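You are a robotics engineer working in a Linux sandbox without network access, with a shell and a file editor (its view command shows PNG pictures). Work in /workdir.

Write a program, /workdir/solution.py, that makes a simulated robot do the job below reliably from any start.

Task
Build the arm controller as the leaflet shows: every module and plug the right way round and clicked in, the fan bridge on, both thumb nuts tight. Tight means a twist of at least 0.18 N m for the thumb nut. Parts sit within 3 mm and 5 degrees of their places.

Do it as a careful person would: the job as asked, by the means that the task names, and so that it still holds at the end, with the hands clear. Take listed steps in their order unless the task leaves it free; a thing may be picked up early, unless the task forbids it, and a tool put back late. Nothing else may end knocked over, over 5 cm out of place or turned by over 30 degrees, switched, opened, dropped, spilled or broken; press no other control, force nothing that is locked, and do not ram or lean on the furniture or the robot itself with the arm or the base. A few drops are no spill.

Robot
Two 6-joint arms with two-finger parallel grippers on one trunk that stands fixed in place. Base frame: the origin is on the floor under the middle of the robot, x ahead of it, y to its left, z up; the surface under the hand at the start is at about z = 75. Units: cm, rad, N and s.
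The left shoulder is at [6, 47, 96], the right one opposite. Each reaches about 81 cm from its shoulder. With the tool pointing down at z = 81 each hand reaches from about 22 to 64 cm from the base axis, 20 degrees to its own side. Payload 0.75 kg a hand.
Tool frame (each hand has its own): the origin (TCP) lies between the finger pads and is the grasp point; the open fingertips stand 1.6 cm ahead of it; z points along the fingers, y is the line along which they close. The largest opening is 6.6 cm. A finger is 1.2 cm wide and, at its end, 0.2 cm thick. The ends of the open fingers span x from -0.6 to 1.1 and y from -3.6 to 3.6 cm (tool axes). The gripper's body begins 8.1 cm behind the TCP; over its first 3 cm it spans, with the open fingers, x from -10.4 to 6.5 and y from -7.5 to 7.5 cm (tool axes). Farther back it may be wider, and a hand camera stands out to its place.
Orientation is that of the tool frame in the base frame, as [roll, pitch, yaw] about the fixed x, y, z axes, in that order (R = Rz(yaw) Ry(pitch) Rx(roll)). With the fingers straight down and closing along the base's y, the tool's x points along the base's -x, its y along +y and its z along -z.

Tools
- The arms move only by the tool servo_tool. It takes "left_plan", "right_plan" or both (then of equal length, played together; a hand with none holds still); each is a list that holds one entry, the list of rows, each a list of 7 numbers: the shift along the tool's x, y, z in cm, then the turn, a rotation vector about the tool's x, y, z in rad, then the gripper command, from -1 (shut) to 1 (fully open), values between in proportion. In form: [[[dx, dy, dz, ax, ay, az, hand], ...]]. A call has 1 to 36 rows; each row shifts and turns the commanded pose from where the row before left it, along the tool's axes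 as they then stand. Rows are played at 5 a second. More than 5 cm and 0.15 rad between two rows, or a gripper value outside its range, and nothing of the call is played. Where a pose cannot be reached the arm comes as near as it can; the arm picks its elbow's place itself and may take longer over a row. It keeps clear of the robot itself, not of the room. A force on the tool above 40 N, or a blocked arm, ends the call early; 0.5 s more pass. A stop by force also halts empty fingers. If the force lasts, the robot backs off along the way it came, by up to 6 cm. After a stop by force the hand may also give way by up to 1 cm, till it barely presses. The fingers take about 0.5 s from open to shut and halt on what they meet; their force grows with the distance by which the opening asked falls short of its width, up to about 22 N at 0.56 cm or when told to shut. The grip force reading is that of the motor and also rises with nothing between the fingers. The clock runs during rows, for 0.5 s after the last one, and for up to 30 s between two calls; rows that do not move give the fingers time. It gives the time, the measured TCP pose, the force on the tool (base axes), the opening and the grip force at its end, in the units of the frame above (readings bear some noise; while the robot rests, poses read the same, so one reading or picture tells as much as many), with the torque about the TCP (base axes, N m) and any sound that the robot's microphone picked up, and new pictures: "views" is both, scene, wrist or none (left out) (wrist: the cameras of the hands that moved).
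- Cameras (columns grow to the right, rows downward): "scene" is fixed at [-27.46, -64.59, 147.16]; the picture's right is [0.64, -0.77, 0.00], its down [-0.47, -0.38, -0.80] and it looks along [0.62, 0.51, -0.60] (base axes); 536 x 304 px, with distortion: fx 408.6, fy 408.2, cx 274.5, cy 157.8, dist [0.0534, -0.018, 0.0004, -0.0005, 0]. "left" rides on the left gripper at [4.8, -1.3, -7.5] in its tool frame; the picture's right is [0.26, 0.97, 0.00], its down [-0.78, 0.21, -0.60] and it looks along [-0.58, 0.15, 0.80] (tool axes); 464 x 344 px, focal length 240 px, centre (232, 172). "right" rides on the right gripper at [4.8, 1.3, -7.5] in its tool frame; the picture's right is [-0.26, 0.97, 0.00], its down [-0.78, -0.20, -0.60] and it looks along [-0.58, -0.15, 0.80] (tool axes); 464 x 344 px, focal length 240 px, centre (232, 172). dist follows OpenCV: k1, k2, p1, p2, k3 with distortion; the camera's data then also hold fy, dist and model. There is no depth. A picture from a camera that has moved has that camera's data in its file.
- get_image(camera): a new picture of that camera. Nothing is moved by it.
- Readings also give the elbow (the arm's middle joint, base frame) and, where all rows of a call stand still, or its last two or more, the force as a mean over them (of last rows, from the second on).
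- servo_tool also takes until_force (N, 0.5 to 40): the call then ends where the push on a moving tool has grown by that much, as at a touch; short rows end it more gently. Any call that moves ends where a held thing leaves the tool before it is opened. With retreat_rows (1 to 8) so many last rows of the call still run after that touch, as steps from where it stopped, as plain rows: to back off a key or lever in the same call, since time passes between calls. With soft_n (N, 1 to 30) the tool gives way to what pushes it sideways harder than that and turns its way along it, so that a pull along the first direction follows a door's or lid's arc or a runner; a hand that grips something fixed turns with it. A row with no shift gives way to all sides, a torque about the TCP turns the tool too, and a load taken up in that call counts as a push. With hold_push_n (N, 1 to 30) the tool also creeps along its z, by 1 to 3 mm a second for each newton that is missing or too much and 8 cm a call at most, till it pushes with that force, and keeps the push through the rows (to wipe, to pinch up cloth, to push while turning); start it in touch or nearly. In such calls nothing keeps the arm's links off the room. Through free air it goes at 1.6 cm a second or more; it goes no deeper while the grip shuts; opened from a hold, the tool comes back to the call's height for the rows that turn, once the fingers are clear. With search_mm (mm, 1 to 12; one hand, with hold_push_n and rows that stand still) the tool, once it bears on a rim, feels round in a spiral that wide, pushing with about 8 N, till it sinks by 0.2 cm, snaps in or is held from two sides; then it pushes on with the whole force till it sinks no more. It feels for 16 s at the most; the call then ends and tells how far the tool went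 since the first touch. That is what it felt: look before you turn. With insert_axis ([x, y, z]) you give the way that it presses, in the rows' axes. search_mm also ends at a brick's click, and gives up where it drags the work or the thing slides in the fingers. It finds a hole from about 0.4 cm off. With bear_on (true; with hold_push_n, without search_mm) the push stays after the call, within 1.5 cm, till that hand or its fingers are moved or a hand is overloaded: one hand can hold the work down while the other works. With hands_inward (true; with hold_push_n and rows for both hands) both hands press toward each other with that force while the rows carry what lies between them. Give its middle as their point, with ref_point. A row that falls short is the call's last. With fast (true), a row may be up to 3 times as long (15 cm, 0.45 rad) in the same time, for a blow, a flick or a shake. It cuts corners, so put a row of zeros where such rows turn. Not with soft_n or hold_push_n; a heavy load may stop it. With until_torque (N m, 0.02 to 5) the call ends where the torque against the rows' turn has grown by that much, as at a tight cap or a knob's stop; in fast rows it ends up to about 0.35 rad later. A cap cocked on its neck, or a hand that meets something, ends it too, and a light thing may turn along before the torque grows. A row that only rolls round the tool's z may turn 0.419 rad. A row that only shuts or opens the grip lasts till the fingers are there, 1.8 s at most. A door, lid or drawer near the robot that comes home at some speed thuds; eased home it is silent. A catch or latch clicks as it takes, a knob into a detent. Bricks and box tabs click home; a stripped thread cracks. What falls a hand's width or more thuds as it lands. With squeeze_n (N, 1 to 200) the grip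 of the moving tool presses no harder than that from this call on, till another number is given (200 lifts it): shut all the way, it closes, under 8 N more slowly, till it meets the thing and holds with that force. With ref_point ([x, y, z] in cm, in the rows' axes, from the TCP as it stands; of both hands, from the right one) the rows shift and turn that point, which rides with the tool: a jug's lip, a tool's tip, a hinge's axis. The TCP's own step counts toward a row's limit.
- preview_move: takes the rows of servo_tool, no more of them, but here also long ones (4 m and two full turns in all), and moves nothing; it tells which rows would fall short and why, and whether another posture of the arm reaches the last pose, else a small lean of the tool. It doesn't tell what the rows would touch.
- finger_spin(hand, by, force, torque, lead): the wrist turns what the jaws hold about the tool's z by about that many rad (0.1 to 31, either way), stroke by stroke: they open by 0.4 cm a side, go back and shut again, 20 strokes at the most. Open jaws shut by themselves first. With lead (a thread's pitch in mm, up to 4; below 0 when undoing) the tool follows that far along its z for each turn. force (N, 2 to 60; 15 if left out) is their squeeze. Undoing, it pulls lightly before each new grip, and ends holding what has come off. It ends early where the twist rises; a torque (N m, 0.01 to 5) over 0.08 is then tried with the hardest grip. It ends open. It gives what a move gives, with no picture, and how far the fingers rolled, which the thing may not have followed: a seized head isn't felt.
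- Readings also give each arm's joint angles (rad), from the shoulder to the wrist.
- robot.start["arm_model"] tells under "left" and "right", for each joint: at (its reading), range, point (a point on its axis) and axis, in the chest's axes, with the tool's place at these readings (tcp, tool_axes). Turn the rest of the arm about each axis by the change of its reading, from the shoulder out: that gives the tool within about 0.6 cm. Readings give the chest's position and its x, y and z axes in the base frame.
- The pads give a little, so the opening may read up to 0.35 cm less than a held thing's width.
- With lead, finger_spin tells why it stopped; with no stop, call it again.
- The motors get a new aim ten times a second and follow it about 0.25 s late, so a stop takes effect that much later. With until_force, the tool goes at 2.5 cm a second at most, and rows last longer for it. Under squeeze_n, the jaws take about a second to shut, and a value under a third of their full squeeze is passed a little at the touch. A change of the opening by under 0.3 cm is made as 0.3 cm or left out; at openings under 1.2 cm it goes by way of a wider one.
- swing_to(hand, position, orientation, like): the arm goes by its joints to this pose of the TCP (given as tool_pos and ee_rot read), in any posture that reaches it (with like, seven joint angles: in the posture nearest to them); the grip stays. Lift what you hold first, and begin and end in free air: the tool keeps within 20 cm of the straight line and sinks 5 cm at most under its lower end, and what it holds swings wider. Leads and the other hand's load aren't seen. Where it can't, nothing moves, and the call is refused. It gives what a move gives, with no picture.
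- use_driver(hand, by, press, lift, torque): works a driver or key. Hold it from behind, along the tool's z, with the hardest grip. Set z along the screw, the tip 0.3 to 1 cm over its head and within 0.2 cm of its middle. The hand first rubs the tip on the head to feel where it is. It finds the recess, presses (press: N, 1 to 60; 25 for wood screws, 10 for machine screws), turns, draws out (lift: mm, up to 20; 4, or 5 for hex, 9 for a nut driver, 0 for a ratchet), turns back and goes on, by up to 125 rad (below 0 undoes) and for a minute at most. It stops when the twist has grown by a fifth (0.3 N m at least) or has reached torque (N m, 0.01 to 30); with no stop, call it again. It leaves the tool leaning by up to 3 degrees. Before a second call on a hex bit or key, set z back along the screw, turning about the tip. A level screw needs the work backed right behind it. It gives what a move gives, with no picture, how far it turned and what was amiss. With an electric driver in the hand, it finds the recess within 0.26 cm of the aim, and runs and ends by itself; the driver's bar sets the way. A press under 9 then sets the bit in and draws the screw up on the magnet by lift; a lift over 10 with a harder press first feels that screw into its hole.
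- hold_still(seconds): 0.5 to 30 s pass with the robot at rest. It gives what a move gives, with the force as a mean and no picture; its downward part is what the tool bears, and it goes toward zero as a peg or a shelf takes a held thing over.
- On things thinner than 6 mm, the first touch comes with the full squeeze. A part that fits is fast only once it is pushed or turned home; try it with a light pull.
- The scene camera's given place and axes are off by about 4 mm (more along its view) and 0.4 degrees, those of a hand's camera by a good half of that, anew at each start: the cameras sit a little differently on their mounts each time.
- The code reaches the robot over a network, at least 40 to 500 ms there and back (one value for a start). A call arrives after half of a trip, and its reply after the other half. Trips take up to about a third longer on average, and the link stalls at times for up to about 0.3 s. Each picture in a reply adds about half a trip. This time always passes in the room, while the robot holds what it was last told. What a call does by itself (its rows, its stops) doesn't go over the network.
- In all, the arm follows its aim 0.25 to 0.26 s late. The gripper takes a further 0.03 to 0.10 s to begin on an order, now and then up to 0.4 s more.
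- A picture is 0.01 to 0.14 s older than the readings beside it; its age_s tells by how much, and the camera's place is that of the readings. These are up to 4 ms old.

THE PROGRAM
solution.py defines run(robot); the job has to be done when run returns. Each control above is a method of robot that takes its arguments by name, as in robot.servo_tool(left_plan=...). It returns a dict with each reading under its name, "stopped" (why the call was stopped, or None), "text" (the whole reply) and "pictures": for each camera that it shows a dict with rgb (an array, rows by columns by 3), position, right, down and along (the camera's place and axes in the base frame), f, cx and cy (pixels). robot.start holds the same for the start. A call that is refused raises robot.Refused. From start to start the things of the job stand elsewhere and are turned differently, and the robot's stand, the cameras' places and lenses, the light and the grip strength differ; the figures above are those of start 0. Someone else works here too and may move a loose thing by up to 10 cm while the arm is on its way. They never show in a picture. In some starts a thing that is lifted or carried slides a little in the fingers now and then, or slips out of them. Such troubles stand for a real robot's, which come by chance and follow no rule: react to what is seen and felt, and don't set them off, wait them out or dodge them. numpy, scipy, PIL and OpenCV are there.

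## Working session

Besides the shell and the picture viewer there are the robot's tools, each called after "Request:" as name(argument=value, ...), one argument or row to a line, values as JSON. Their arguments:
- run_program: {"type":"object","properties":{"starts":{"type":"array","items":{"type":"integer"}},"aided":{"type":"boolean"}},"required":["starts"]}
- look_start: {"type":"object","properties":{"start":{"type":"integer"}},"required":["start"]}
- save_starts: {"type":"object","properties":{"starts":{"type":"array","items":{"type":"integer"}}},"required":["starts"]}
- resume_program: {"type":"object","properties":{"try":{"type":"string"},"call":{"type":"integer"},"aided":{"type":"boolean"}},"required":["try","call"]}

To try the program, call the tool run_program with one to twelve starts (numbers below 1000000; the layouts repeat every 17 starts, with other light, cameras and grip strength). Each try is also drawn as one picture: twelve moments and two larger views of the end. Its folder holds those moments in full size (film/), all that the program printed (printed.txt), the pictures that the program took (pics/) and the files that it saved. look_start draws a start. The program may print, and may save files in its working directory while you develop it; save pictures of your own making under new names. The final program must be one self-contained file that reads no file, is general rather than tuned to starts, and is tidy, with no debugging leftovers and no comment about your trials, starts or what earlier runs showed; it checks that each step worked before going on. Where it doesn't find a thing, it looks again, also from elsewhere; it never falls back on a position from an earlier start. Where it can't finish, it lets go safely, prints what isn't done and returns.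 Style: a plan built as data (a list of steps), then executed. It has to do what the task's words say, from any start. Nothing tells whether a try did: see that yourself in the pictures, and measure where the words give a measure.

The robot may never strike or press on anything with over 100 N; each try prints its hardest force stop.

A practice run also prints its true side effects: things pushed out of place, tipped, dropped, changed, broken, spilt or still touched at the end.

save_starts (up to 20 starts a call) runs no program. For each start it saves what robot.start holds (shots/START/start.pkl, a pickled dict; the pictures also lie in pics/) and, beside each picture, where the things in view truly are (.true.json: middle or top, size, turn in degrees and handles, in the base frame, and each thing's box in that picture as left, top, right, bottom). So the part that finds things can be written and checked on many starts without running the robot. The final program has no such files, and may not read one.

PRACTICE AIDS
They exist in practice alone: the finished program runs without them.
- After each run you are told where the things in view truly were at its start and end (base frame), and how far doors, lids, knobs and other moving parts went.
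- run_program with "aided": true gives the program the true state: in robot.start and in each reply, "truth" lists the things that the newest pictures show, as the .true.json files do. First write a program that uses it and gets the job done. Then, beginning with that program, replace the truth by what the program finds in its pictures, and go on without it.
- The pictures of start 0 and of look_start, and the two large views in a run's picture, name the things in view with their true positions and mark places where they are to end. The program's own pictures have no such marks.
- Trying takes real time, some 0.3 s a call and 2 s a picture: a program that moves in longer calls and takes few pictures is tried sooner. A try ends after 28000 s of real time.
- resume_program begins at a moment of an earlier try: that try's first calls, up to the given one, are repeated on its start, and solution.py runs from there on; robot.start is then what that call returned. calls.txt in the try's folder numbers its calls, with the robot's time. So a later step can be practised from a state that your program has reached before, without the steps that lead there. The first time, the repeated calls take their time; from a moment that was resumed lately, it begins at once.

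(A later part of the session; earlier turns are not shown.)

```bash
cd /workdir; cat src/f_arm.py src/g_bench.py
```

```text
# ---------------------------------------------------------------- arms that learn where they truly are

FULL_OPENING = 6.6
TOUCH = 7.0                                       # N; the joints' friction alone reads less
FAULT_DOUBT = spreads(*[0.025] * 6, 0.01, 0.01, 0.15, 0.15, 0.5, *[0.08] * 3, *[0.005] * 3)
PLAY = spreads(0.07, 0.07, 0.05, 0.004, 0.004, 0.003)


class Setback(Exception):
    """Something did not go as planned; the step is taken up again from what can be seen."""


class Calibration:
    """A Kalman filter over the faults of both arms and the board's x, y and heading.

    An arm's faults are its joints' offsets, the sag of two joints, its stand's place and its camera's seat.
    """

    FAULTS = {'left': slice(3, 20), 'right': slice(20, 37)}

    def __init__(self):
        self.state = np.zeros(37)
        self.doubt = block_diag(spreads(4, 4, 0.2), FAULT_DOUBT, FAULT_DOUBT)

    @property
    def pose(self):
        return self.board_pose(self.state)

    def place_board(self, position, yaw):
        self.state[:3] = *position[:2], yaw
        self.doubt[:3], self.doubt[:, :3] = 0, 0
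        self.doubt[:3, :3] = spreads(3, 3, 0.15)

    def board_pose(self, state):
        return shift(state[0], state[1], TABLE + TRAY_FLOOR) @ turn(z=state[2])

    def true_pose(self, hand, read, state):
        faults, q = state[self.FAULTS[hand]], joint_angles(hand, read)
        lever = norm((read[:3, 3] - SHOULDER[hand])[:2]) / 50 - 1
        q += faults[:6] + (0, faults[6] * lever, faults[7] * np.cos(q[1] + q[2]), 0, 0, 0)
        return shift(*faults[8:11]) @ tool_pose(hand, q) @ from_vector(faults[11:])

    def on_board(self, arm, state):
        return inverse(self.board_pose(state)) @ self.true_pose(arm.name, arm.read, state)

    def expected_error(self, arm):
        """Covariance of the tool's pose on the board, in the tool's axes, and how that pose depends on the state."""
        back = inverse(self.on_board(arm, self.state))
        slopes = np.stack([to_vector(back @ self.on_board(arm, self.state + 1e-5 * step)) * 1e5
                           for step in np.eye(len(self.state))], 1)
        return slopes @ self.doubt @ slopes.T + PLAY, slopes

    def learn(self, arm, seen, doubt_left):
        """Take in that a picture shows the tool at this pose on the board."""
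        expected, slopes = self.expected_error(arm)
        gain = self.doubt @ slopes.T @ np.linalg.inv(expected)
        self.state = self.state + gain @ to_vector(inverse(self.on_board(arm, self.state)) @ seen)
        self.doubt = self.doubt + gain @ (doubt_left - expected) @ gain.T
        self.doubt[3:, 3:] += 2e-4 * block_diag(FAULT_DOUBT, FAULT_DOUBT)
        arm.slack = inverse(self.on_board(arm, self.state)) @ seen

    def board_was_touched(self):
        self.doubt[:3, :3] += spreads(0.2, 0.2, 0.015)


class HandView(View):
    """A view that knows the hand it was taken from."""

    def __init__(self, picture, arm):
        super().__init__(picture, arm.pose @ arm.mount)
        self.arm, self.width, self.shows_board = arm, arm.width, False

    def fingers(self):
        return [Body(shape, self.pose @ inverse(self.arm.mount) @ shift(y=side * self.width / 2)) for side, shape in FINGERS.items()]


class Arm:
    def __init__(self, robot, name, calibration):
        self.robot, self.name, self.calibration = robot, name, calibration
        self.slack, self.load, self.clicked, self.parked = np.eye(4), None, False, False
        self.pops = []                            # where the fingertips were when a latch let go
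        self.note(robot.start)
        self.opening, self.aim = self.width, self.read
        picture = robot.start['pictures'][name]
        axes = Rotation.from_matrix(np.stack([picture['right'], picture['down'], picture['along']], 1)).as_matrix()
        self.mount = inverse(self.read) @ frame(picture['position'], axes)
        self.mount = shift(*camera_offset([(View(picture, self.mount), self.width)])) @ self.mount

    def note(self, reply):
        self.read = frame(reply[f'{self.name}_tool_pos'], Rotation.from_euler('xyz', reply[f'{self.name}_ee_rot']).as_matrix())
        self.width = reply[f'{self.name}_width']
        self.force = np.array(reply.get(f'{self.name}_mean force', reply[f'{self.name}_ft_force']))
        self.twist = reply[f'{self.name}_ft_torque'][2]
        for line in reply['text'].splitlines():
            if line.startswith('heard'):
                self.clicked |= 'snap' in line or 'click' in line
                self.pops += [apply(self.pose, FINGERTIP)] * line.count('pop')

    @property
    def pose(self):
        return self.calibration.true_pose(self.name, self.read, self.calibration.state) @ self.slack

    @property
    def angles(self):
        return joint_angles(self.name, self.read)

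    def reading_at(self, goal, rounds=4):
        read = goal
        for _ in range(rounds):
            read = read @ inverse(self.calibration.true_pose(self.name, read, self.calibration.state) @ self.slack) @ goal
        return read

    def angles_at(self, goal):
        """The joints' angles for a true pose; None if it is out of reach."""
        q = joint_angles(self.name, goal) - self.calibration.state[Calibration.FAULTS[self.name]][:6]
        return q if (LOWEST_ANGLES < q).all() and (q < HIGHEST_ANGLES).all() else None

    def vantage(self, target, distance, roll, slope=-0.3):
        """How far the tool must lean, and its pose, for the camera to show target at this slope below its axis."""
        sight = self.mount[:3, 3] + distance * self.mount[:3, :3] @ unit((0, slope, 1))
        axis = unit(np.cross((0, 0, -1), target - SHOULDER[self.name]))
        for lean in np.arange(0, 0.91, 0.1):
            pose = shift(*target) @ turn(*lean * axis) @ turn(z=roll) @ POINTING_DOWN @ shift(*-sight)
            q = self.angles_at(pose)
            if q is not None and q[2] > 0.8:
                return lean, pose
        return np.inf, None

    def picture(self):
        self.slack = np.eye(4)
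        return HandView(self.robot.get_image(camera=self.name)['pictures'][self.name], self)

    def play(self, rows, **options):
        """Play rows with the jaws as last ordered; returns why they were stopped, if they were."""
        grip = float(np.clip(2 * self.opening / FULL_OPENING - 1, -1, 1))
        for first in range(0, len(rows), 36):
            plan = [[*map(float, row), grip] for row in rows[first:first + 36]]
            try:
                reply = self.robot.servo_tool(**{f'{self.name}_plan': [plan]}, **options)
            except self.robot.Refused as refusal:
                raise Setback(f'a move was refused: {refusal}') from refusal
            self.note(reply)
            if self.load and self.width < 0.4:
                raise Setback(f'the {self.load.name} slipped out of the fingers')
            if reply['stopped']:
                self.aim = self.read
                return reply['stopped']
        return None

    def move(self, *goals, stride=3.0, straight=True):
        """Move through free air by way of these true poses."""
        aims = [self.read] + [self.reading_at(goal) for goal in goals]
        rows = [row for a, b in zip(aims, aims[1:]) for row in rows_along(path(self.name, a, b, stride, straight))]
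        stopped = self.play(rows + [np.zeros(6)])
        self.aim = self.read
        if stopped:
            raise Setback(f'the {self.name} arm was stopped: {stopped}')

    def nudge(self, motion, still=1):
        """Add a small motion, in the tool's axes, to the command, which then may lie beyond what the tool touches."""
        self.aim = self.aim @ motion
        way = to_vector(motion)
        count = int(max(norm(way[:3]) / 0.4, norm(way[3:]) / 0.1)) + 1
        return self.play([way / count] * count + [np.zeros(6)] * still)

    def relax(self):
        """Take back all that the command lies beyond the tool."""
        self.nudge(inverse(self.aim) @ self.read, still=2)

    def lean(self, force):
        """Add this force to the tool's push, by giving each joint the lead that its share of it takes."""
        q = self.angles
        levers = np.array([tool_pose(self.name, q + 1e-4 * step)[:3, 3] - tool_pose(self.name, q)[:3, 3] for step in np.eye(6)]) * 100
        return self.nudge(inverse(tool_pose(self.name, q)) @ tool_pose(self.name, q + levers @ force / JOINT_STIFFNESS), still=2)

    def jaws(self, opening):
        self.opening = min(opening, FULL_OPENING)
        self.play(np.zeros((3, 6)))

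    def rise(self, height):
        """Go straight up; the shoulder's friction may take a second go."""
        goal = shift(z=height) @ self.pose
        for _ in range(3):
            if goal[2, 3] - self.pose[2, 3] < 0.4:
                break
            self.move(shift(z=0.6) @ goal, stride=2.0)

    def withdraw(self, start, height):
        """Rise to a height over the pose start, in small steps that keep the fingertips from straying sideways."""
        for _ in range(16):
            error = apply(start, FINGERTIP) - apply(self.pose, FINGERTIP)
            if error[2] < -height:
                break
            self.nudge(inverse(self.pose) @ shift(*0.8 * np.clip(error[:2], -0.4, 0.4), 0.33) @ self.pose)
        self.aim = self.read

    def approach(self, goal):
        for _ in range(3):
            self.move(goal, stride=1.0)
            if norm((self.pose - goal)[:3, 3]) < 0.3:
                break

    def press(self, limit):
        """Lean on what the tool touches, giving way sideways, till it clicks or the push reaches limit."""
        for _ in range(int(limit / 2.5)):
            if self.clicked or self.force[2] >= limit:
                break
            self.lean((*np.clip(0.4 * self.force[:2], -2, 2), -4.0))

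    def ease(self, goal, points, gate, depth, tolerance=0.055, guided=False):
        """Sink onto goal in small steps, with these points of the tool centred before they pass the height gate.

        Under the gate, a guided load is left to find its own way. It ends at a touch, a click or depth under goal.
        Returns the height that is left over goal.
        """
        targets = apply(goal, points)
        for _ in range(45):
            errors = targets - apply(self.pose, points)
            error, yaw = errors.mean(0), heading(goal @ inverse(self.pose))
            height, centred = -error[2], np.linalg.norm(errors[:, :2], axis=1).max() < tolerance
            through = height < gate - 0.15
            if self.clicked or self.force[2] > TOUCH or (height < 0.07 - depth and (centred or through)):
                break
            sink = np.clip(height + depth, 0, 0.2) if centred or through else np.clip(height - gate - 0.2, 0, 0.25)
            error, yaw = (error * 0, 0) if through and guided else (0.7 * np.clip(error, -0.4, 0.4), 0.6 * yaw)
            self.nudge(inverse(self.pose) @ frame(self.pose[:3, 3] + (*error[:2], -sink), about_z(yaw) @ self.pose[:3, :3]))
        return float((apply(self.pose, points) - targets)[:, 2].mean())

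    def roll(self, angle, point, advance=0.0, **options):
        """Turn about the line along the tool's z through point, and follow that line by advance."""
        count = int(abs(angle) / 0.14) + 1
        stopped = self.play([[0, 0, advance / count, 0, 0, angle / count]] * count, ref_point=[*map(float, point)], **options)
        if not stopped:
            self.aim = self.aim @ shift(*point) @ turn(z=angle) @ shift(*-np.array(point)) @ shift(z=advance)
        return stopped

    def unroll(self, angle):
        """Roll the open hand quickly till its last joint has this angle."""
        way = angle - self.angles[5]
        count = int(abs(way) / 0.4) + 1
        self.play([[0, 0, 0, 0, 0, way / count]] * count + [np.zeros(6)])
        self.aim = self.read

    def centre(self, goal, point):
        """Bring a point of the tool to where goal has it, in small steps."""
        for _ in range(10):
            error = apply(goal, point) - apply(self.pose, point)
            if norm(error[:2]) < 0.06 and abs(error[2]) < 0.15:
                break
            self.nudge(inverse(self.pose) @ shift(*0.7 * np.clip(error, -0.4, 0.4)) @ self.pose)
        self.aim = self.read

    def wring(self, point, reading):
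        """Roll on in small steps till the twist comes up to this reading. Returns the highest, as a mean of several."""
        highest = 0.0
        for _ in range(16):
            self.roll(0.05, point)
            twists = [self.twist]
            while len(twists) < 5 and abs(np.mean(twists)) > 0.7 * reading:
                self.play(np.zeros((1, 6)))
                twists.append(self.twist)
            highest = max(highest, abs(np.mean(twists)))
            if highest >= reading:
                break
        return highest


# ---------------------------------------------------------------- what lies where

FLOOR = TABLE + TRAY_FLOOR
SAFE_HEIGHT, TRANSIT_HEIGHT = 108.0, FLOOR + 9.8  # of the tool: over all that stands near, and over the board
TALL = 103.0                                      # things beyond the tray's ends may be this high
PLATFORM = (19.0, 83.2)                           # front and top of the robot's own deck
CLEARANCE = 1.2
LYING_DOUBT = spreads(0.35, 0.35, 0.05, 0.003, 0.003, 0.12)
FLAT_DOUBT, LEANING_DOUBT = spreads(0.2, 0.2, 0.02, 0.002, 0.002, 0.2), spreads(0.2, 0.2, 0.15, 0.15, 0.15, 0.2)
VIEW_DOUBT = spreads(0.12, 0.12, 0.03, 0.003, 0.003, 0.01)
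SURE, LIKELY, STILL_THERE = 0.62, 0.45, 0.33      # scores of a likeness
Sighting = namedtuple('Sighting', 'score share pose doubt')


class Thing:
    """Its pose counts from its carrier's: a hand, the calibration (which has the board's pose) or nothing."""

    def __init__(self, kind):
        self.kind, self.name, self.shape = kind, kind.name, kind.shape
        self.carrier, self.local, self.known = None, None, False
        self.last_seen, self.doubtful = None, False

    def lose(self):
        self.last_seen = self.middle if self.known else self.last_seen
        self.carrier, self.known, self.doubtful = None, False, self.last_seen is not None

    def put(self, pose, carrier=None):
        self.carrier, self.local, self.known = carrier, inverse(carrier.pose) @ pose if carrier else pose, True
        self.plumb = inverse(pose) @ levelled(pose)
        middles, halves = self.shape.boxes.mean(1), np.ptp(self.shape.boxes, axis=1) / 2
        middles, halves = middles @ self.plumb[:3, :3], halves @ np.abs(self.plumb[:3, :3])
        self.level_boxes = middles - halves, middles + halves

    @property
    def pose(self):
        return self.carrier.pose @ self.local if self.carrier else self.local

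    @property
    def body(self):
        return Body(self.shape, self.pose)

    @property
    def middle(self):
        return apply(self.pose, self.shape.middle)

    @property
    def top(self):
        return apply(self.pose, self.shape.points)[:, 2].max()

    @property
    def upright(self):
        return slant(self.pose) < 0.5
< truncated lines 322-415 >
... = slant(seen.pose) < 0.03
        return seen._replace(score=scores @ shares / max(shares.sum(), 1.0) - 0.3 * scatter + 0.02 * flat)

    firsts = [seen for scene in scenes for seen in sorted(guesses(*scene, kind, place, True), key=lambda seen: -seen.score)[:4]]
    return max(map(track, firsts), key=lambda seen: seen.score, default=Sighting(0.0, 0.0, None, None))


class Bench:
    def __init__(self, robot):
        self.calibration = Calibration()
        self.arms = [Arm(robot, name, self.calibration) for name in SHOULDER]
        self.board, self.tray = (Thing(Kind(name, 1, 1, shape, []))
                                 for name, shape in (('board', board_shape()), ('tray', tray_shape())))
        self.parts = [Thing(kind) for kind in KIT for _ in range(kind.count)]
        self.focus = np.r_[np.mean([arm.read[:2, 3] for arm in self.arms], 0), FLOOR]
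        self.calibrated = []

    def things(self, without=()):
        return [thing for thing in [self.tray, self.board] + self.parts if thing.known and thing not in without]

    def fitted(self):
        return [part for part in self.parts if part.carrier is self.calibration]

    def bodies(self, view, without=()):
        floor = [] if self.tray.known else [Body(BARE_FLOOR, shift(*self.focus))]
        return [thing.body for thing in self.things(without)] + floor + view.fingers()

    def relief(self, margin, without=()):
        return Relief([thing for thing in self.things(without) if thing.carrier not in self.arms], margin)

    def beyond_tray(self, points):
        """How far points lie outside the tray, across it and along it."""
        return np.abs(apply(inverse(self.tray.pose), points)[..., :2]) - TRAY_SIZE / 2

    def overhang(self, points):
        """How far the hand with these points reaches past the tray's ends, where something tall may stand."""
        beyond = self.beyond_tray(points)[..., 1] if self.tray.known else 0.0
        return np.maximum(beyond * (points[..., 2] < TALL), 0).max(-1)

    # -------- getting about

    def use(self, arm):
        """Have this arm, and only this one, over the work."""
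        for other in self.arms:
            if other is not arm:
                self.park(other)
        if arm.parked:
            arm.move(self.perch(arm), straight=False)
            arm.parked = False

    def perch(self, arm):
        outward = (self.focus if self.board.known else arm.pose[:3, 3]) - SHOULDER[arm.name]
        place = SHOULDER[arm.name][:2] + unit(outward[:2]) * min(norm(outward[:2]), 45.0)
        return shift(*place, SAFE_HEIGHT) @ turn(z=np.arctan2(outward[1], outward[0])) @ POINTING_DOWN

    def park(self, arm):
        if not arm.parked:
            self.travel(arm, self.perch(arm))
            arm.move(tool_pose(arm.name, PARKING_ANGLES[arm.name]), straight=False)
            arm.parked = True

    def travel(self, arm, goal, opening=None):
        """Go to goal clear of all that is known. A load is carried low, so that it has no height to fall from."""
        start, load, relief = arm.pose, arm.load, self.relief(CLEARANCE)
        stride, least = (1.5, FLOOR) if load else (3.0, TRANSIT_HEIGHT)
        points = np.vstack([PALM_POINTS, open_fingers(arm.width)]
                           + ([apply(load.local, lattice(load.shape.low, load.shape.high, 1.5))] if load else []))

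        def way(*stops):
            poses = np.array([start] + [pose for a, b in zip(stops, stops[1:]) for pose in path(arm.name, a, b, stride)[1:]])
            hands = np.array([apply(pose, points) for pose in poses])
            needs = np.maximum(poses[:, 2, 3] + CLEARANCE - relief.headroom(hands), least)
            needs[[0, -1]] = np.maximum(needs, poses[:, 2, 3])[[0, -1]]
            along = stride * np.arange(len(poses))
            heights = (needs - np.abs(along[:, None] - along)).max(1)
            heights = np.minimum(np.maximum.accumulate(heights), np.maximum.accumulate(heights[::-1])[::-1])
            hands[..., 2] += (heights - poses[:, 2, 3])[:, None]
            poses[:, 2, 3] = heights
            overhangs = self.overhang(hands)
            risk = (10 * (np.maximum(overhangs - max(1.5, *overhangs[[0, -1]]), 0) ** 2).sum()
                    + 20 * sum(arm.angles_at(pose) is None for pose in poses))
            return risk + len(poses) + (0.5 * (hands[..., 2].min(1) - FLOOR).sum() if load else 0), risk, poses

        ways = [way(start, goal)]
        if self.tray.known and (load or ways[0][1] > 0):
            for via in apply(self.tray.pose, lattice((-8, -16, 0), (8, 16, 0), 4.0)):
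                via[2] = max(start[2, 3], goal[2, 3]) if load else max(min(start[2, 3], goal[2, 3]), least)
                ways.append(way(start, frame(via, start[:3, :3]), frame(via, goal[:3, :3]), goal))
        poses = min(ways, key=lambda way: way[0])[2]
        arm.rise(poses[0][2, 3] - start[2, 3])
        arm.opening = opening or arm.opening
        arm.move(*poses[1:], poses[-1], goal, stride=1.5 * stride)

    def look_at(self, target, distance, roll=0.0, slope=-0.3):
        """Look at target with the hand that is better placed, from farther off if it has no room; None if out of reach."""
        arm = min(self.arms, key=lambda arm: arm.vantage(target, distance, roll, slope)[0] + 0.35 * arm.parked)
        if self.board.known:
            self.calibrate(arm)
        relief, points = self.relief(CLEARANCE), np.vstack([PALM_POINTS, open_fingers(FULL_OPENING)])
        for distance in np.arange(distance, 45.0, 3.0):
            pose = arm.vantage(target, distance, roll, slope)[1]
            if pose is not None and self.overhang(apply(pose, points)) < 2 and relief.headroom(apply(pose, points)) > 2:
                self.use(arm)
                self.travel(arm, pose, FULL_OPENING)
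                return self.look(arm)
        return None

    # -------- the board and the tray

    def look(self, arm):
        """Take a picture and learn from the board, if it is in it, where the hand is."""
        view = arm.picture()
        view.shows_board = self.board.known and self.register(view)
        return view

    def fit_board(self, view):
        built, doubt = [self.board] + self.fitted(), self.calibration.expected_error(view.arm)[0]
        scales = (2.0, 1.2, 0.7, 0.7) if view.arm in self.calibrated else (4.0, 3.0, 2.0, 1.2, 0.7, 0.7)
        return locate(view, self.bodies(view, built), [thing.body for thing in built], view.arm.pose, doubt, scales)

    def register(self, view):
        arm, fit = view.arm, self.fit_board(view)
        seen = inverse(fit.motion @ self.board.pose) @ arm.pose
        as_expected = arm in self.calibrated and norm((inverse(self.board.pose) @ arm.pose - seen)[:3, 3]) < 0.3
        if fit.agreement < (0.4 if as_expected else 0.55):
            return False
        self.calibration.learn(arm, seen, fit.doubt)
        view.pose = arm.pose @ arm.mount
        return True

    def find_board(self):
        earlier = [(self.focus[:2], PCB_SIZE, heading(self.board.pose))] if self.board.known else []
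        self.board.lose()
        targets = [self.focus + (x, y, 0) for y in (0, 18, -18) for x in (0, -12, 12)]
        for _ in range(14):
            view = targets and self.look_at(targets.pop(0), 33.0)
            if not view:
                continue
            red, green, blue = blur(view.image, 1.5).transpose(2, 0, 1)
            green = (green > 1.35 * red) & (green > 1.12 * blue) & (green > 25)
            for middle, size, yaw in earlier + [outline(points) for points in patches(view, green, FLOOR + PCB_TOP)[:2]]:
                if np.abs(size / PCB_SIZE - 1).max() < 0.2 and self.try_board(view, middle, yaw):
                    self.focus, self.board.doubtful = self.board.pose[:3, 3], False
                    return
                if size.max() < 1.3 * PCB_SIZE.max() and size.prod() > 25 and norm(middle - view.on_plane((232, 80), FLOOR)[:2]) > 2:
                    targets.insert(0, np.r_[middle, FLOOR])
        raise Setback('the board is nowhere to be seen')

    def try_board(self, view, middle, yaw):
        def agreement(yaw):
            self.calibration.place_board(middle, yaw)
            self.board.put(self.calibration.pose, self.calibration)
            return self.fit_board(view).agreement

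        agreement(max((yaw, wrap(yaw + np.pi)), key=agreement))
        if not self.register(view):
            self.board.lose()
        return self.board.known

    def calibrate(self, arm):
        """Look at the board from three sides, once for each arm."""
        if arm in self.calibrated:
            return
        self.use(arm)
        seen = 0
        for distance, roll in ((30.0, 0.0), (22.0, 1.1), (22.0, -1.1)):
            pose = arm.vantage(self.focus, distance, roll)[1]
            if pose is not None:
                self.travel(arm, pose)
                seen += self.look(arm).shows_board
        if seen < 2:
            self.board.doubtful = True
            raise Setback(f'the {arm.name} hand does not see the board')
        self.calibrated.append(arm)

    def find_tray(self):
        """Gather the tray's blue from views round the board till it has the tray's size."""
        views, blue_points = [], []
        for distance, roll in ((30.0, 0.0), (36.0, 0.5), (36.0, -0.5)):
            for y in (0, 17, -17):
                view = self.look_at(apply(self.board.pose, (0, y, 0)), distance, roll)
                if view:
                    views.append(view)
                    red, green, blue = blur(view.image, 1.5).transpose(2, 0, 1)
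                    for points in patches(view, (blue > 1.3 * red) & (green > 1.17 * red) & (blue > 1.06 * green) & (blue > 60), FLOOR):
                        distances = np.linalg.norm(points - self.focus, axis=1)
                        blue_points += [points] * bool(distances.min() < 16 and distances.max() < 40)
            middle, size, yaw = outline(np.vstack(blue_points + [self.focus]))
            if np.abs(size - TRAY_SIZE).max() < 3.5:
                self.tray.put(shift(*middle, TABLE) @ turn(z=yaw))
                return views
        raise Setback('the tray is not to be made out')

    # -------- the loose parts

    def follow(self, view, part, least_share=0.7):
        """Correct a part's pose if the view should show it; lose the part if it is not there."""
        others, sight = self.bodies(view, [part]), part.middle - view.pose[:3, 3]
        if norm(sight) < 38 and unit(sight)[2] < -0.6 and appraise(view, others, part.body)[0] > least_share:
            seen = judge(view, others, part.body, LYING_DOUBT)
            if seen.score > STILL_THERE:
                part.put(seen.pose, part.carrier)
            else:
                part.lose()

    def identify(self, view, place):
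        """The sighting and the kind of part that best explain what is seen at a place."""
        others, best = self.bodies(view), (Sighting(0.0, 0.0, None, None), None)
        for kind in KIT:
            tumbled = any(part.kind is kind and part.doubtful and not part.known for part in self.parts)
            share, off_tint = appraise(view, others, Body(kind.shape, shift(*place) @ turn(z=heading(self.board.pose))))
            if share > 0.4 and (tumbled or off_tint < 0.55):
                for seen in guesses(view, others, kind, place, tumbled):
                    if seen.share > 0.6 and seen.score > best[0].score:
                        best = seen, kind
        return best

    def missing(self, kind=None):
        return [part for part in self.parts if not part.known and kind in (None, part.kind)]

    def take_stock(self, view, margin=0.0):
        """Follow the lying parts, and seek the missing ones in the spots of the picture that nothing explains.

        Returns the sightings that call for a closer look, with their kinds, the best first.
        """
        for part in self.parts:
            if part.lying:
                self.follow(view, part)
        relief, hunches = self.relief(0.0), []
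        for pixel in odd_spots(view, self.bodies(view)) if self.missing() else []:
            place = relief.behind(view, pixel)
            taken = any(gap(place[None], part) < 0.3 for part in self.parts if part.lying)
            on_board = place[2] > FLOOR + 1 and not any(part.doubtful for part in self.missing())
            if self.missing() and self.beyond_tray(place).max() < margin and not taken and not on_board:
                seen, kind = self.identify(view, place)
                if seen.score > SURE and self.missing(kind):
                    self.missing(kind)[0].put(seen.pose)
                elif seen.score > LIKELY:
                    hunches.append((seen, kind))
        return sorted(hunches, key=lambda hunch: -hunch[0].score)

    def examine(self, part):
        """Look at a part from three sides and settle how it lies; lose it if it is not there after all."""
        views = [self.look_at(part.middle, 18.0, roll, slope=0.0) for roll in (0.0, 1.6, -1.6)]
        place = np.r_[part.middle[:2], self.relief(0.0, [part]).under(part.middle)]
        seen = settle([(view, self.bodies(view, [part])) for view in views if view], part.kind, place)
        if seen.score > STILL_THERE:
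            part.put(seen.pose)
            part.doubtful = False
        else:
            part.lose()

    def find_parts(self):
        """Look where the missing parts were last seen, then over the tray and beside it, till all are known."""
        vantages = [(np.r_[part.last_seen[:2], FLOOR], 24.0, roll, 12.0) for roll in (0.0, 1.6)
                    for part in self.parts if part.doubtful and part.last_seen is not None]
        vantages += [(apply(self.tray.pose, (x, y, TRAY_FLOOR)), distance, roll, margin)
                     for x, distance, roll, margin in ((0, 30, 0, 0), (5, 26, 0.5, 0), (-5, 26, -0.5, 12), (0, 30, -1.0, 12), (0, 30, 1.0, 12))
                     for y in (0, 16, -16)]
        tried = []
        while True:
            for part in self.parts:
                if part.lying and part.doubtful:
                    self.examine(part)
            if not self.missing() or not vantages:
                return
            *vantage, margin = vantages.pop(0)
            view = self.look_at(*vantage)
            for seen, kind in self.take_stock(view, margin) if view else []:
                middle = apply(seen.pose, kind.shape.middle)
                if self.missing(kind) and all(norm(middle - other) > 1.5 for other in tried):
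                    tried.append(middle)
                    part = self.missing(kind)[0]
                    part.put(seen.pose)
                    part.doubtful = True

    def survey(self):
        """See to it that the board, the tray and the parts are known."""
        if self.board.doubtful or not self.board.known:
            self.find_board()
        if not self.tray.known:
            for view in self.find_tray():
                self.take_stock(view)
        self.find_parts()
```

```bash
cd /workdir; cat src/h_grasp.py src/i_steps.py src/j_plan.py
```

```text
# ---------------------------------------------------------------- choosing a hand, a grip and a place

Hold = namedtuple('Hold', 'arm grip width')       # grip is the tool's pose in the part's axes
Route = namedtuple('Route', 'strain part hold seat spot')
TILTS = (0.0, 0.12, -0.12, 0.24, -0.24, 0.36, -0.36, 0.47, -0.47)
STEEPEST = (-0.85, 0.58)                          # tilts at which the gripper's body still clears the floor
PICK_PLAY, RELEASE_PLAY = 1.5, 1.2                # how much wider than the part the jaws open
BOARD_MARKS = lattice((-5, -8, PCB_TOP), (5, 8, PCB_TOP), 2.0)
FERRY_STRAIN, OFF_TRAY_STRAIN = 6.0, 5.0


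def upright_grips(part):
    tip = FINGERTIP if part.kind.symmetry else FINGERTIP * (0, 0, 1)
    return [(shift(*point) @ turn(z=np.radians(angle + flip)) @ POINTING_DOWN @ turn(y=tilt) @ shift(*-tip), width)
            for point, angle, width in part.kind.grips for flip in (0, 180) for tilt in TILTS]


def tumbled_grips(part):
    """Grips through the waist of a part that lies on its side or its head, across each of its level axes."""
    pose, size = part.pose, part.shape.high - part.shape.low
    waist, lowest = apply(pose, part.shape.waist), apply(pose, part.shape.points)[:, 2].min()
    axes = (pose if part.kind.symmetry else pose @ turn(z=np.arctan2(-pose[2, 0], pose[2, 1])))[:3, :3].T
    for across, width in zip([*axes, *-axes], [*size, *size]):
        if abs(across[2]) < 0.45 and width < FULL_OPENING - 1:
            sideways = unit(np.cross(across, (0, 0, -1)))
            for tilt in (STEEPEST[1], 0.3, 0.0, -0.3):
                tool = frame(waist, np.c_[sideways, across, np.cross(sideways, across)]) @ turn(y=tilt)
                depth = min(0.35, (waist[2] - lowest - 0.5) / -tool[2, 2])
                yield inverse(pose) @ tool @ shift(z=depth) @ shift(*-FINGERTIP), width


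def uprightness(pose):
    """Which way up a part comes to rest from this pose: 1 on its feet, 0 on a side, -1 on its head."""
    return np.sign(pose[2, 2]) * (np.argmax(np.abs(pose[2, :3])) == 2)


def best_posture(part, hold):
    """The pose, within the hand's tilts, in which to set a part down so that it comes to rest as upright as can be."""
    def badness(pose):
        up = pose[2, :3] if part.kind.symmetry else np.array([norm(pose[2, :2]), pose[2, 2]])
        too_tall = np.ptp(apply(pose, part.shape.points)[:, 2]) > 4.2
        return 1.8 * np.arccos(min(np.abs(up).max(), 1.0)) - uprightness(pose) + 3 * too_tall

    poses = [POINTING_DOWN @ turn(y=tilt) @ inverse(hold.grip) for tilt in np.linspace(*STEEPEST, 72)]
    return part.shape.resting(min(poses, key=badness))


class Planner:
    """Weighs the ways to handle one part among the other things as they now lie."""

    def __init__(self, bench, part):
        self.bench, self.part = bench, part
        self.relief, self.others = bench.relief(0.8, [part]), bench.things([part])
        self.holds = [Hold(arm, grip, width) for arm in bench.arms
                      for grip, width in (upright_grips if part.upright else tumbled_grips)(part)]

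    def strain(self, hold, pose, play):
        """How awkward it is to hold the part at this pose: by stretch, tilt, crowding and reaching past the tray's ends."""
        tool = pose @ hold.grip
        q, palm = hold.arm.angles_at(tool), apply(tool, PALM_POINTS)
        if q is None or self.relief.headroom(palm) < 0.3:
            return np.inf
        fingers = apply(tool, open_fingers(hold.width + play))
        low = fingers[fingers[:, 2] < FLOOR + 8]
        room = min([gap(low, thing) for thing in self.others if norm((thing.middle - tool[:3, 3])[:2]) < thing.shape.radius + 8]
                   + [np.linalg.norm(np.maximum(fingers[:, ::2] - PLATFORM, 0), axis=1).min()])
        excesses = [(1.0 - q[2]) / 0.3, slant(tool @ POINTING_DOWN) / 0.3, (0.5 - room) / 0.1, self.bench.overhang(palm) - 0.5]
        return float((np.maximum(excesses, 0) ** 2).sum())

    def seat_strain(self, hold, seat):
        """Strain at a seat on the board, where the camera should see the board and a nut needs room to roll."""
        board, is_nut = self.bench.board.pose, not self.part.kind.symmetry
        tool = board @ seat @ hold.grip
        roll = joint_angles(hold.arm.name, tool)[5]
        if is_nut and (slant(tool @ POINTING_DOWN) > 0.05 or roll > 0.5):
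            return np.inf
        x, y, z = apply(inverse(tool @ hold.arm.mount) @ board, BOARD_MARKS).T
        in_sight = ((np.abs(x) < 0.9 * z) & (y > -0.7 * z) & (y < -0.2 * z)).sum()
        return self.strain(hold, board @ seat, RELEASE_PLAY) + 4 * np.exp(-in_sight / 5) + 0.2 * (roll + np.pi) * is_nut

    def free_spots(self, postures, spacing):
        """Pairs of a detour and a pose where the part may be laid down, on the tray or just in front of it."""
        bench, shape = self.bench, self.part.shape
        places = apply(bench.tray.pose, lattice((-15, -21, 0), (15, 21, 0), spacing))
        in_front = (PLATFORM[0] + 8 < places[:, 0]) & (places[:, 0] < bench.tray.pose[0, 3])
        for posture in postures:
            ground = self.relief.under(places[:, None] + apply(posture, lattice(shape.low - 0.3, shape.high + 0.3, 1.0)))
            on_tray, on_table = (np.abs(ground - height).max(1) < 0.05 for height in (FLOOR, TABLE))
            for place, free, inside in zip(places, on_tray | (on_table & in_front), on_tray):
                if free:
                    spot = shift(*place[:2], FLOOR if inside else TABLE) @ posture
                    yield OFF_TRAY_STRAIN * (not inside) + 0.05 * norm(to_vector(inverse(self.part.pose) @ spot) * (1, 1, 1, 5, 5, 5)), spot

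    def any_way_round(self, posture):
        return self.free_spots([turn(z=yaw) @ posture for yaw in np.arange(8) * np.pi / 4], 3.0)

    def put_aside(self, hold):
        """The best route by which this hold lays the part down, as upright as can be."""
        posture = best_posture(self.part, hold)
        height = apply(posture, self.part.shape.middle)[2]
        routes = [Route(detour + 2 * height + self.strain(hold, spot, RELEASE_PLAY), self.part, hold, None, spot)
                  for detour, spot in self.any_way_round(posture)]
        return min(routes, key=lambda route: route.strain, default=Route(np.inf, self.part, hold, None, None))

    def onward(self, hold, seats):
        """What this hold can do: bring an upright part to a seat, or turn a tumbled one toward its feet."""
        if self.part.upright:
            return min((Route(self.seat_strain(hold, seat), self.part, hold, seat, None) for seat in seats),
                       key=lambda route: route.strain)
        if uprightness(best_posture(self.part, hold)) > uprightness(self.part.pose):
            return self.put_aside(hold)
        return Route(np.inf, self.part, hold, None, None)

    def cheapest(self, strains, spot, play, limit):
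        """The hold, if any, whose strain so far and at this spot add up to the least under limit; and that sum."""
        choice = None
        for i in np.argsort(strains):
            if strains[i] >= limit:
                break
            total = strains[i] + self.strain(self.holds[i], spot, play)
            if total < limit:
                limit, choice = total, self.holds[i]
        return limit, choice

    def best_route(self, seats):
        """The best way onward: at once, or first to a spot where the part is taken anew."""
        part = self.part
        picks = np.array([self.strain(hold, part.pose, PICK_PLAY) + hold.arm.parked for hold in self.holds])
        routes = [self.onward(hold, seats) for hold in self.holds]
        ends = np.array([route.strain for route in routes])
        if not np.isfinite(picks).any() or not np.isfinite(ends).any():
            return Route(np.inf, part, None, None, None)
        best = routes[np.argmin(picks + ends)]._replace(strain=(picks + ends).min())
        if best.strain > picks.min() + ends.min() + FERRY_STRAIN:
            spots = (self.free_spots([turn(z=heading(self.bench.board.pose))], 1.5) if part.upright
                     else self.any_way_round(part.shape.resting(part.pose)))
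            for detour, spot in spots:
                rest, second = self.cheapest(ends + detour + FERRY_STRAIN, spot, PICK_PLAY, best.strain - picks.min())
                total, first = self.cheapest(picks + rest, spot, RELEASE_PLAY, best.strain if second else 0)
                if first:
                    best = Route(total, part, first, None, spot)
        return best


# ---------------------------------------------------------------- handling a part

GRASP_DOUBTS = [spreads(0.06, 0.05, 0.04, 0.012, 0.01, 0.02),             # as it was taken,
                spreads(0.25, 0.05, 0.3, 0.012, 0.015, 0.02),             # slid in the fingers,
                spreads(0.3, 0.08, 0.3, 0.02, 0.2, 0.03)]                 # and swung round between them
NUT_DOUBT = spreads(0.04, 0.04, 0.2, 0.01, 0.01, 0.001)
SOCKET_DEPTH, NUT_START, NUT_HOME = 0.6, 5.57, 5.04
GRIP_PUSH, FINGERTIP_PUSH = 25.0, 36.0
ROLL_LIMIT = 2.7
AIMED_TWIST, TIGHT_TWIST = 0.29, 0.25             # N m as read, with the wrist's own friction of about 0.04


def offset(pose, other):
    """How far a pose lies from another sideways and upward, and by what angle."""
    way = to_vector(inverse(other) @ pose)
    return norm(way[:2]), way[2], norm(way[3:])


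def check_way_round(bench, view, part):
    """Try an upright part's model turned the other ways round, and keep what fits best."""
    if part.kind.symmetry and part.upright:
        others = bench.bodies(view, [part])
        poses = [part.pose @ turn(z=quarter * np.pi / 2) for quarter in range(4 // part.kind.symmetry)]
        part.put(max((judge(view, others, Body(part.shape, pose), LYING_DOUBT) for pose in poses), key=lambda seen: seen.score).pose)


def take_hold(bench, part, hold):
    """Shut the fingers on a part. Returns False if it turns out not to lie as was thought."""
    arm, planned = hold.arm, part.pose
    bench.calibrate(arm)
    bench.use(arm)
    gate = part.top - apply(part.pose @ hold.grip, FINGERTIP)[2]
    bench.travel(arm, shift(z=gate + 3.0) @ part.pose @ hold.grip, hold.width + PICK_PLAY)
    for height in (3.0, 0.6):
        arm.approach(shift(z=gate + height) @ part.pose @ hold.grip)
        view = bench.look(arm)
        bench.follow(view, part, 0.25)
        if height > 1:
            if part.known:
                check_way_round(bench, view, part)
            bench.take_stock(view)
        if not part.known or part.doubtful or (np.abs(offset(part.pose, planned)) > (1.5, 1.5, 0.4)).any():
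            return False
    arm.clicked = False
    if arm.ease(part.pose @ hold.grip, [FINGERTIP], gate, 0.0, 0.12) > 0.3:
        part.doubtful = True
        raise Setback(f'the fingers do not get down beside the {part.name}')
    astray = to_vector(inverse(part.pose @ hold.grip) @ arm.pose) * (1, 0, 1, 0, 1, 0)
    arm.jaws(0.0)
    if not -0.7 < arm.width - hold.width < 1.0:
        part.doubtful = True
        arm.jaws(hold.width + PICK_PLAY)
        raise Setback(f'the fingers missed the {part.name}')
    part.put(arm.pose @ inverse(hold.grip @ from_vector(astray)), arm)
    arm.load, part.grasped = part, part.local
    return True


def look_in_hand(bench, arm):
    """Learn where the hand is and how its load sits in it. Returns whether the board was seen."""
    view, part = bench.look(arm), arm.load
    body, tip = Body(part.shape, arm.pose @ part.grasped), arm.pose @ shift(*FINGERTIP)
    fits = [locate(view, bench.bodies(view, [part]), [body], tip, doubt) for doubt in GRASP_DOUBTS]
    choice = np.argmax([fit.agreement - 0.1 * i for i, fit in enumerate(fits)])
    part.put(fits[choice].motion @ body.pose, arm)
    if choice:
        part.grasped = part.local
    return view.shows_board


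def let_go(arm, leave=True):
    """Open the jaws and, to leave the part, lift the fingers clear of it."""
    part, arm.load = arm.load, None
    arm.relax()
    if part.carrier is arm:
        part.put(part.pose)
    start = arm.pose
    arm.jaws(arm.width + RELEASE_PLAY)
    if leave:
        arm.withdraw(start, part.top - apply(start, FINGERTIP)[2] + 0.3)


def lay_down(bench, arm, spot):
    part = arm.load
    bench.travel(arm, shift(z=CLEARANCE) @ spot @ inverse(part.local))
    look_in_hand(bench, arm)
    arm.clicked = False
    arm.ease(spot @ inverse(part.local), [apply(part.local, part.shape.middle)], 0.3, 0.5, 0.2)
    let_go(arm)
    if slant(spot) < 0.1 and slant(part.pose) < 0.1:
        part.put(shift(*part.pose[:2, 3], apply(spot, part.shape.points)[:, 2].min()) @ turn(z=heading(part.pose)))
    else:
        part.doubtful = True


def fetch(bench, name, seats):
    """Get a part of this name into a hand that can bring it to one of the seats. Returns that hand and that seat."""
    for _ in range(10):
        bench.survey()
        routes = [Planner(bench, part).best_route(seats) for part in bench.parts if part.name == name and part.lying]
        route = min(routes, key=lambda route: route.strain, default=None)
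        if route is None or not np.isfinite(route.strain):
            raise Setback(f'no {name} is to be found within reach')
        if take_hold(bench, route.part, route.hold):
            arm = route.hold.arm
            arm.withdraw(arm.pose, 0.6)
            if route.spot is None:
                return arm, route.seat
            lay_down(bench, arm, route.spot)
    raise Setback(f'no grip brings the {name} to its place')


def enter(bench, arm, seat, gate, marks):
    """Lower the load onto its seat; marks are its points that must be centred before they pass the height gate."""
    part = arm.load

    def goal(height=0.0):
        return shift(z=height) @ bench.board.pose @ seat @ inverse(part.local)

    bench.travel(arm, goal(gate + 1.5))
    for miss in (0, 0, 0.15, -0.15):
        for height in (1.5, 0.6):
            arm.approach(goal(gate + height))
            if not look_in_hand(bench, arm):
                bench.board.doubtful = True
                raise Setback('the board is not where it was')
            if arm.angles_at(goal()) is None:
                raise Setback(f'the {part.name} has shifted too far in the fingers')
        arm.clicked = False
        height = arm.ease(goal() @ shift(x=miss), apply(part.local, marks), gate, 0.3, guided=True)
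        bench.calibration.board_was_touched()
        if height < gate - 0.2 or arm.clicked:
            return
        arm.relax()
        arm.withdraw(arm.pose, 0.3)
    raise Setback(f'the {part.name} does not go in')


def inspect(bench, arm, part, seat, doubt):
    """Look at a part on the board and fix it there. Returns its offset from the seat."""
    view = bench.look(arm)
    seen = judge(view, bench.bodies(view, [part]), Body(part.shape, bench.board.pose @ seat), doubt)
    if seen.score < STILL_THERE:
        part.lose()
        raise Setback(f'the {part.name} is not to be seen in its place')
    part.put(seen.pose, bench.calibration)
    return offset(part.local, seat)


def push_on_top(bench, arm, part):
    """Press a part that stands in its socket with the shut fingertips."""
    grip = inverse(part.pose) @ arm.pose
    point = (*part.kind.grips[0][0][:2], part.shape.high[2])
    goal = part.pose @ frame(point, grip[:3, :3]) @ shift(*-FINGERTIP)
    arm.rise(goal[2, 3] + 2.0 - arm.pose[2, 3])
    arm.jaws(0.0)
    arm.approach(shift(z=2.0) @ goal)
    bench.look(arm)
    arm.approach(shift(z=0.6) @ goal)
    arm.clicked = False
    arm.ease(goal, [FINGERTIP], 0.0, 0.6, 0.1)
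    arm.press(FINGERTIP_PUSH)
    arm.relax()
    arm.withdraw(arm.pose, 0.4)
    bench.calibration.board_was_touched()
    return arm.clicked


def mend_latches(bench, arm):
    """For each latch that was heard to let go, press the nearest parts till one of them clicks again."""
    for _ in range(3):
        if arm.pops:
            place = arm.pops.pop()
            near = [part for part in bench.fitted() if gap(place[None], part) < 4]
            any(push_on_top(bench, arm, part) for part in sorted(near, key=lambda part: gap(place[None], part)))


# ---------------------------------------------------------------- the steps

def look_over_kit(bench):
    bench.survey()


def plug_in(bench, name, socket):
    x, y, size_x, size_y = SOCKETS[socket]
    arm, seat = fetch(bench, name, [shift(x, y, PCB_TOP)])
    part = arm.load
    enter(bench, arm, seat, SOCKET_DEPTH, [(0, -size_y / 2, 0), (0, size_y / 2, 0)])
    arm.press(GRIP_PUSH)
    let_go(arm)
    arm.rise(2.0)
    doubt = spreads(0.05, 0.05, 0.3, 0.03, 0.03, 0.03)
    aside, up, angle = inspect(bench, arm, part, seat, doubt)
    clicked = arm.clicked
    if not clicked or up > 0.25:
        clicked |= push_on_top(bench, arm, part)
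        arm.rise(2.0)
        aside, up, angle = inspect(bench, arm, part, seat, doubt)
    mend_latches(bench, arm)
    if not clicked or aside > 0.25 or up > 0.25 or angle > 0.09:
        part.put(part.pose @ turn(z=np.pi * (part.kind.symmetry == 2)))
        raise Setback(f'the {name} has not clicked home')


def lay_on_studs(bench, name):
    studs = np.array(list(STUDS.values()))
    arm, seat = fetch(bench, name, [shift(*studs.mean(0), POST_TOP)])
    part = arm.load
    enter(bench, arm, seat, STUD_TOP - POST_TOP, np.c_[studs - studs.mean(0), (0, 0)])
    let_go(arm)
    arm.rise(3.0)
    aside, up, angle = inspect(bench, arm, part, seat, spreads(0.15, 0.15, 0.4, 0.03, 0.03, 0.02))
    if aside > 0.25 or up > 0.3 or angle > 0.05:
        part.put(part.pose)
        raise Setback(f'the {name} does not lie flat on its posts')


def hold_nut_on_stud(bench, name, stud):
    """Take hold of the nut that is on a stud already, or else set one on it. Returns the hand."""
    seats = [shift(*stud, NUT_START) @ turn(z=yaw) for yaw in np.arange(8) * np.pi / 4]
    for _ in range(3):
        for nut in bench.fitted():
            if nut.name == name and offset(nut.local, seats[0])[0] < 1:
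                bench.survey()
                planner = Planner(bench, nut)
                hold = min(planner.holds, key=lambda hold: planner.seat_strain(hold, nut.local))
                if take_hold(bench, nut, hold):
                    return hold.arm
    arm, seat = fetch(bench, name, seats)
    nut = arm.load
    enter(bench, arm, seat, STUD_TOP - NUT_START, [(0, 0, 0)])
    arm.clicked = False
    arm.press(10.0)
    if offset(inverse(bench.board.pose) @ nut.pose, seat)[1] < NUT_HOME - NUT_START + 0.1:
        nut.doubtful = True
        arm.relax()
        arm.withdraw(arm.pose, 1.0)
        raise Setback(f'the {name} drops down the stud, and so is the wrong way up')
    return arm


def take_nut_anew(bench, arm, stud):
    """Let go, roll the hand back and take the nut on the tool's axis. Returns that axis' place in the hand."""
    nut = arm.load
    let_go(arm, leave=False)
    arm.unroll(-ROLL_LIMIT)
    bench.calibration.board_was_touched()
    inspect(bench, arm, nut, shift(*stud, np.clip(nut.local[2, 3], NUT_HOME, NUT_START)), NUT_DOUBT)
    goal = nut.pose @ shift(*nut.kind.grips[0][0]) @ turn(z=heading(inverse(nut.pose) @ arm.pose @ POINTING_DOWN))
    arm.centre(goal @ POINTING_DOWN @ shift(z=-FINGERTIP[2]), (0, 0, FINGERTIP[2]))
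    arm.load = nut
    arm.jaws(0.0)
    return (inverse(arm.pose) @ nut.pose)[:3, 3]


def screw_on(bench, name, stud):
    arm = hold_nut_on_stud(bench, name, STUDS[stud])
    nut = arm.load
    axis = nut.local[:3, 3]
    nut.put(bench.board.pose @ shift(*STUDS[stud], NUT_START), bench.calibration)
    for stroke in range(14):
        if stroke < 2 or nut.local[2, 3] > NUT_START - 0.1:
            arm.clicked = False
            arm.press(10.0)
        stopped = arm.roll(ROLL_LIMIT - arm.angles[5], axis, until_torque=0.14)
        axis = take_nut_anew(bench, arm, STUDS[stud])
        if stopped and nut.local[2, 3] < NUT_HOME + 0.25 and arm.wring(axis, AIMED_TWIST) >= TIGHT_TWIST:
            let_go(arm)
            arm.rise(2.0)
            inspect(bench, arm, nut, shift(*STUDS[stud], NUT_HOME), NUT_DOUBT)
            return
    raise Setback(f'the {name} does not come tight')


# ---------------------------------------------------------------- the job

PLAN = [
    ('looking over the kit', look_over_kit),
    ('the processor', plug_in, 'processor', 'processor'),
    ('the regulator', plug_in, 'regulator', 'regulator'),
    ('the relay', plug_in, 'relay', 'relay'),
    ('the BASE driver', plug_in, 'red driver', 'BASE'),
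    ('the LIFT driver', plug_in, 'yellow driver', 'LIFT'),
    ('the GRIP driver', plug_in, 'white driver', 'GRIP'),
    ('the inner terminal plug', plug_in, 'terminal plug', 'inner terminal'),
    ('the outer terminal plug', plug_in, 'terminal plug', 'outer terminal'),
    ('the fan bridge', lay_on_studs, 'fan bridge'),
    ('the first thumb nut', screw_on, 'thumb nut', 'first stud'),
    ('the second thumb nut', screw_on, 'thumb nut', 'second stud'),
]
ATTEMPTS = 6


def free_hands(bench):
    """Lay down or let go what a hand still holds, and lift the hand clear."""
    for arm in bench.arms:
        part = arm.load
        if part and arm.width < 0.4:
            arm.load = None
            if part.carrier is arm:
                part.lose()
        elif part and part.carrier is arm:
            arm.relax()
            route = Planner(bench, part).put_aside(Hold(arm, inverse(part.local), arm.width))
            if route.spot is None:
                raise Setback(f'there is no room to lay the {part.name} down')
            lay_down(bench, arm, route.spot)
        elif part:
            let_go(arm)
        if not arm.parked:
            arm.relax()
            arm.rise(TRANSIT_HEIGHT - arm.pose[2, 3])


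def draw_back(bench):
    for arm in bench.arms:
        bench.park(arm)


def carry_out(bench, action, arguments):
    for attempt in range(ATTEMPTS):
        try:
            if attempt or any(arm.load for arm in bench.arms):
                free_hands(bench)
            action(bench, *arguments)
            return True
        except Setback as setback:
            print(f'setback: {setback}')
    return False


def run(robot):
    bench = Bench(robot)
    to_do = list(PLAN)
    while to_do and carry_out(bench, to_do[0][1], to_do[0][2:]):
        to_do.pop(0)
    if not carry_out(bench, draw_back, ()):
        to_do.append(('drawing the hands back',))
    print('not done: ' + ', '.join(step[0] for step in to_do) if to_do else 'the controller is built')
```

```bash
cd /workdir; sed -n 1,160p src/g_bench.py | sed -n 48,160p
```

```text
    @property
    def top(self):
        return apply(self.pose, self.shape.points)[:, 2].max()

    @property
    def upright(self):
        return slant(self.pose) < 0.5

    @property
    def lying(self):
        return self.known and self.carrier is None


def gap(points, thing):
    """How near these points come to a thing when they are lowered from above."""
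    local, (low, high) = apply(inverse(thing.pose @ thing.plumb), points)[:, None], thing.level_boxes
    beyond = np.maximum(np.maximum((low - local) * (1, 1, 0), local - high), 0)
    return float(np.sqrt((beyond ** 2).sum(2).min(initial=np.inf)))


class Relief:
    """The heights of some things over a grid on the table, each thing widened by a margin."""

    CORNER, CELL, CELLS = np.array([0.0, -70.0]), 0.2, np.array([450, 700])

    def __init__(self, things, margin):
        grid, tops = np.full(self.CELLS[::-1], TABLE, np.float32), []
        for thing in things:
            for (x0, y0, _), (x1, y1, z) in zip(*thing.level_boxes):
                tops.append(apply(thing.pose @ thing.plumb, [(x0, y0, z), (x1, y0, z), (x1, y1, z), (x0, y1, z)]))
        for top in sorted(tops, key=lambda top: top[0, 2]):
            cv2.fillConvexPoly(grid, self.cells(top), float(top[0, 2]))
        self.grid = cv2.dilate(grid, cv2.getStructuringElement(cv2.MORPH_ELLIPSE, (2 * round(margin / self.CELL) + 1,) * 2))
        self.grid[:, :round(PLATFORM[0] / self.CELL)] = PLATFORM[1]

    def cells(self, points):
        return np.clip(np.rint((points[..., :2] - self.CORNER) / self.CELL), 0, self.CELLS - 1).astype(np.int32)

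    def under(self, points):
        cells = self.cells(points)
        return self.grid[cells[..., 1], cells[..., 0]]

    def headroom(self, points):
        return (points[..., 2] - self.under(points)).min(-1)

    def behind(self, view, pixel):
        """Where a part would stand whose middle shows at this pixel."""
        for height in np.arange(FLOOR + 7.0, TABLE - 0.3, -0.2):
            point = view.on_plane(pixel, height + 1.2)
            if self.under(point) >= height:
                return np.r_[point[:2], self.under(point)]


def patches(view, mask, height):
    """The patches of a mask, largest first, each as points on the plane at that height."""
    count, labels, stats, _ = cv2.connectedComponentsWithStats(cv2.morphologyEx(
        mask.astype(np.uint8), cv2.MORPH_OPEN, np.ones((3, 3), np.uint8)))
    order = 1 + np.argsort(-stats[1:, cv2.CC_STAT_AREA])
    return [view.on_plane(np.argwhere(labels == i)[:, ::-1], height) for i in order if stats[i, cv2.CC_STAT_AREA] > 300]


def outline(points):
    """Middle, size (short side first) and heading of the short side of the least rectangle round the points."""
    middle, size, angle = cv2.minAreaRect(points[:, :2].astype(np.float32))
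    return np.array(middle), np.sort(size), np.radians(angle + 90 * (size[0] > size[1]))


def judge(view, others, body, doubt, halo=3):
    """Fit a part's model to the picture, and score the likeness."""
    fit = locate(view, others, [body], shift(*apply(body.pose, body.shape.middle)), doubt, (1.5, 1.0, 0.7, 0.7))
    body = Body(body.shape, fit.motion @ body.pose)
    share, off_tint = appraise(view, others, body)
    score = (matches(view, others, [body], 1, halo).max() + fit.agreement) / 2 - max(0.0, off_tint - 0.1)
    return Sighting(score, share, body.pose, fit.doubt)


def guesses(view, others, kind, place, tumbled):
    """The best sighting of a part that stands flat at a place and, if it may have tumbled, of one on each of its faces."""
    origin = shift(*place)
    for i, poses in enumerate(postures(kind)):
        trials = [(*search(view, others, [Body(kind.shape, origin @ pose)], origin, spreads(0.4, 0.4, 0, 0, 0, 0)), pose)
                  for pose in poses]
        motion, _, pose = max(trials, key=lambda trial: trial[1])
        body = Body(kind.shape, origin @ from_vector(motion) @ pose)
        if i == 0:
            yield judge(view, others, body, FLAT_DOUBT)
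        if not tumbled:
            break
        yield judge(view, others, body, LEANING_DOUBT)


def settle(scenes, kind, place):
    """The sighting of a part at a place that holds best in all these pairs of a view and the other things in it."""
    def track(seen):
        sightings = []
        for view, others in scenes * 2:
            seen = judge(view, others, Body(kind.shape, seen.pose), seen.doubt + VIEW_DOUBT, halo=10)
            sightings = (sightings + [seen])[-len(scenes):]
        scores, shares = np.array([seen[:2] for seen in sightings]).T
        scatter = np.ptp([apply(seen.pose, kind.shape.middle) for seen in sightings], axis=0).max()
        flat = slant(seen.pose) < 0.03
        return seen._replace(score=scores @ shares / max(shares.sum(), 1.0) - 0.3 * scatter + 0.02 * flat)

    firsts = [seen for scene in scenes for seen in sorted(guesses(*scene, kind, place, True), key=lambda seen: -seen.score)[:4]]
    return max(map(track, firsts), key=lambda seen: seen.score, default=Sighting(0.0, 0.0, None, None))


class Bench:
    def __init__(self, robot):
        self.calibration = Calibration()
        self.arms = [Arm(robot, name, self.calibration) for name in SHOULDER]
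        self.board, self.tray = (Thing(Kind(name, 1, 1, shape, []))
                                 for name, shape in (('board', board_shape()), ('tray', tray_shape())))
```

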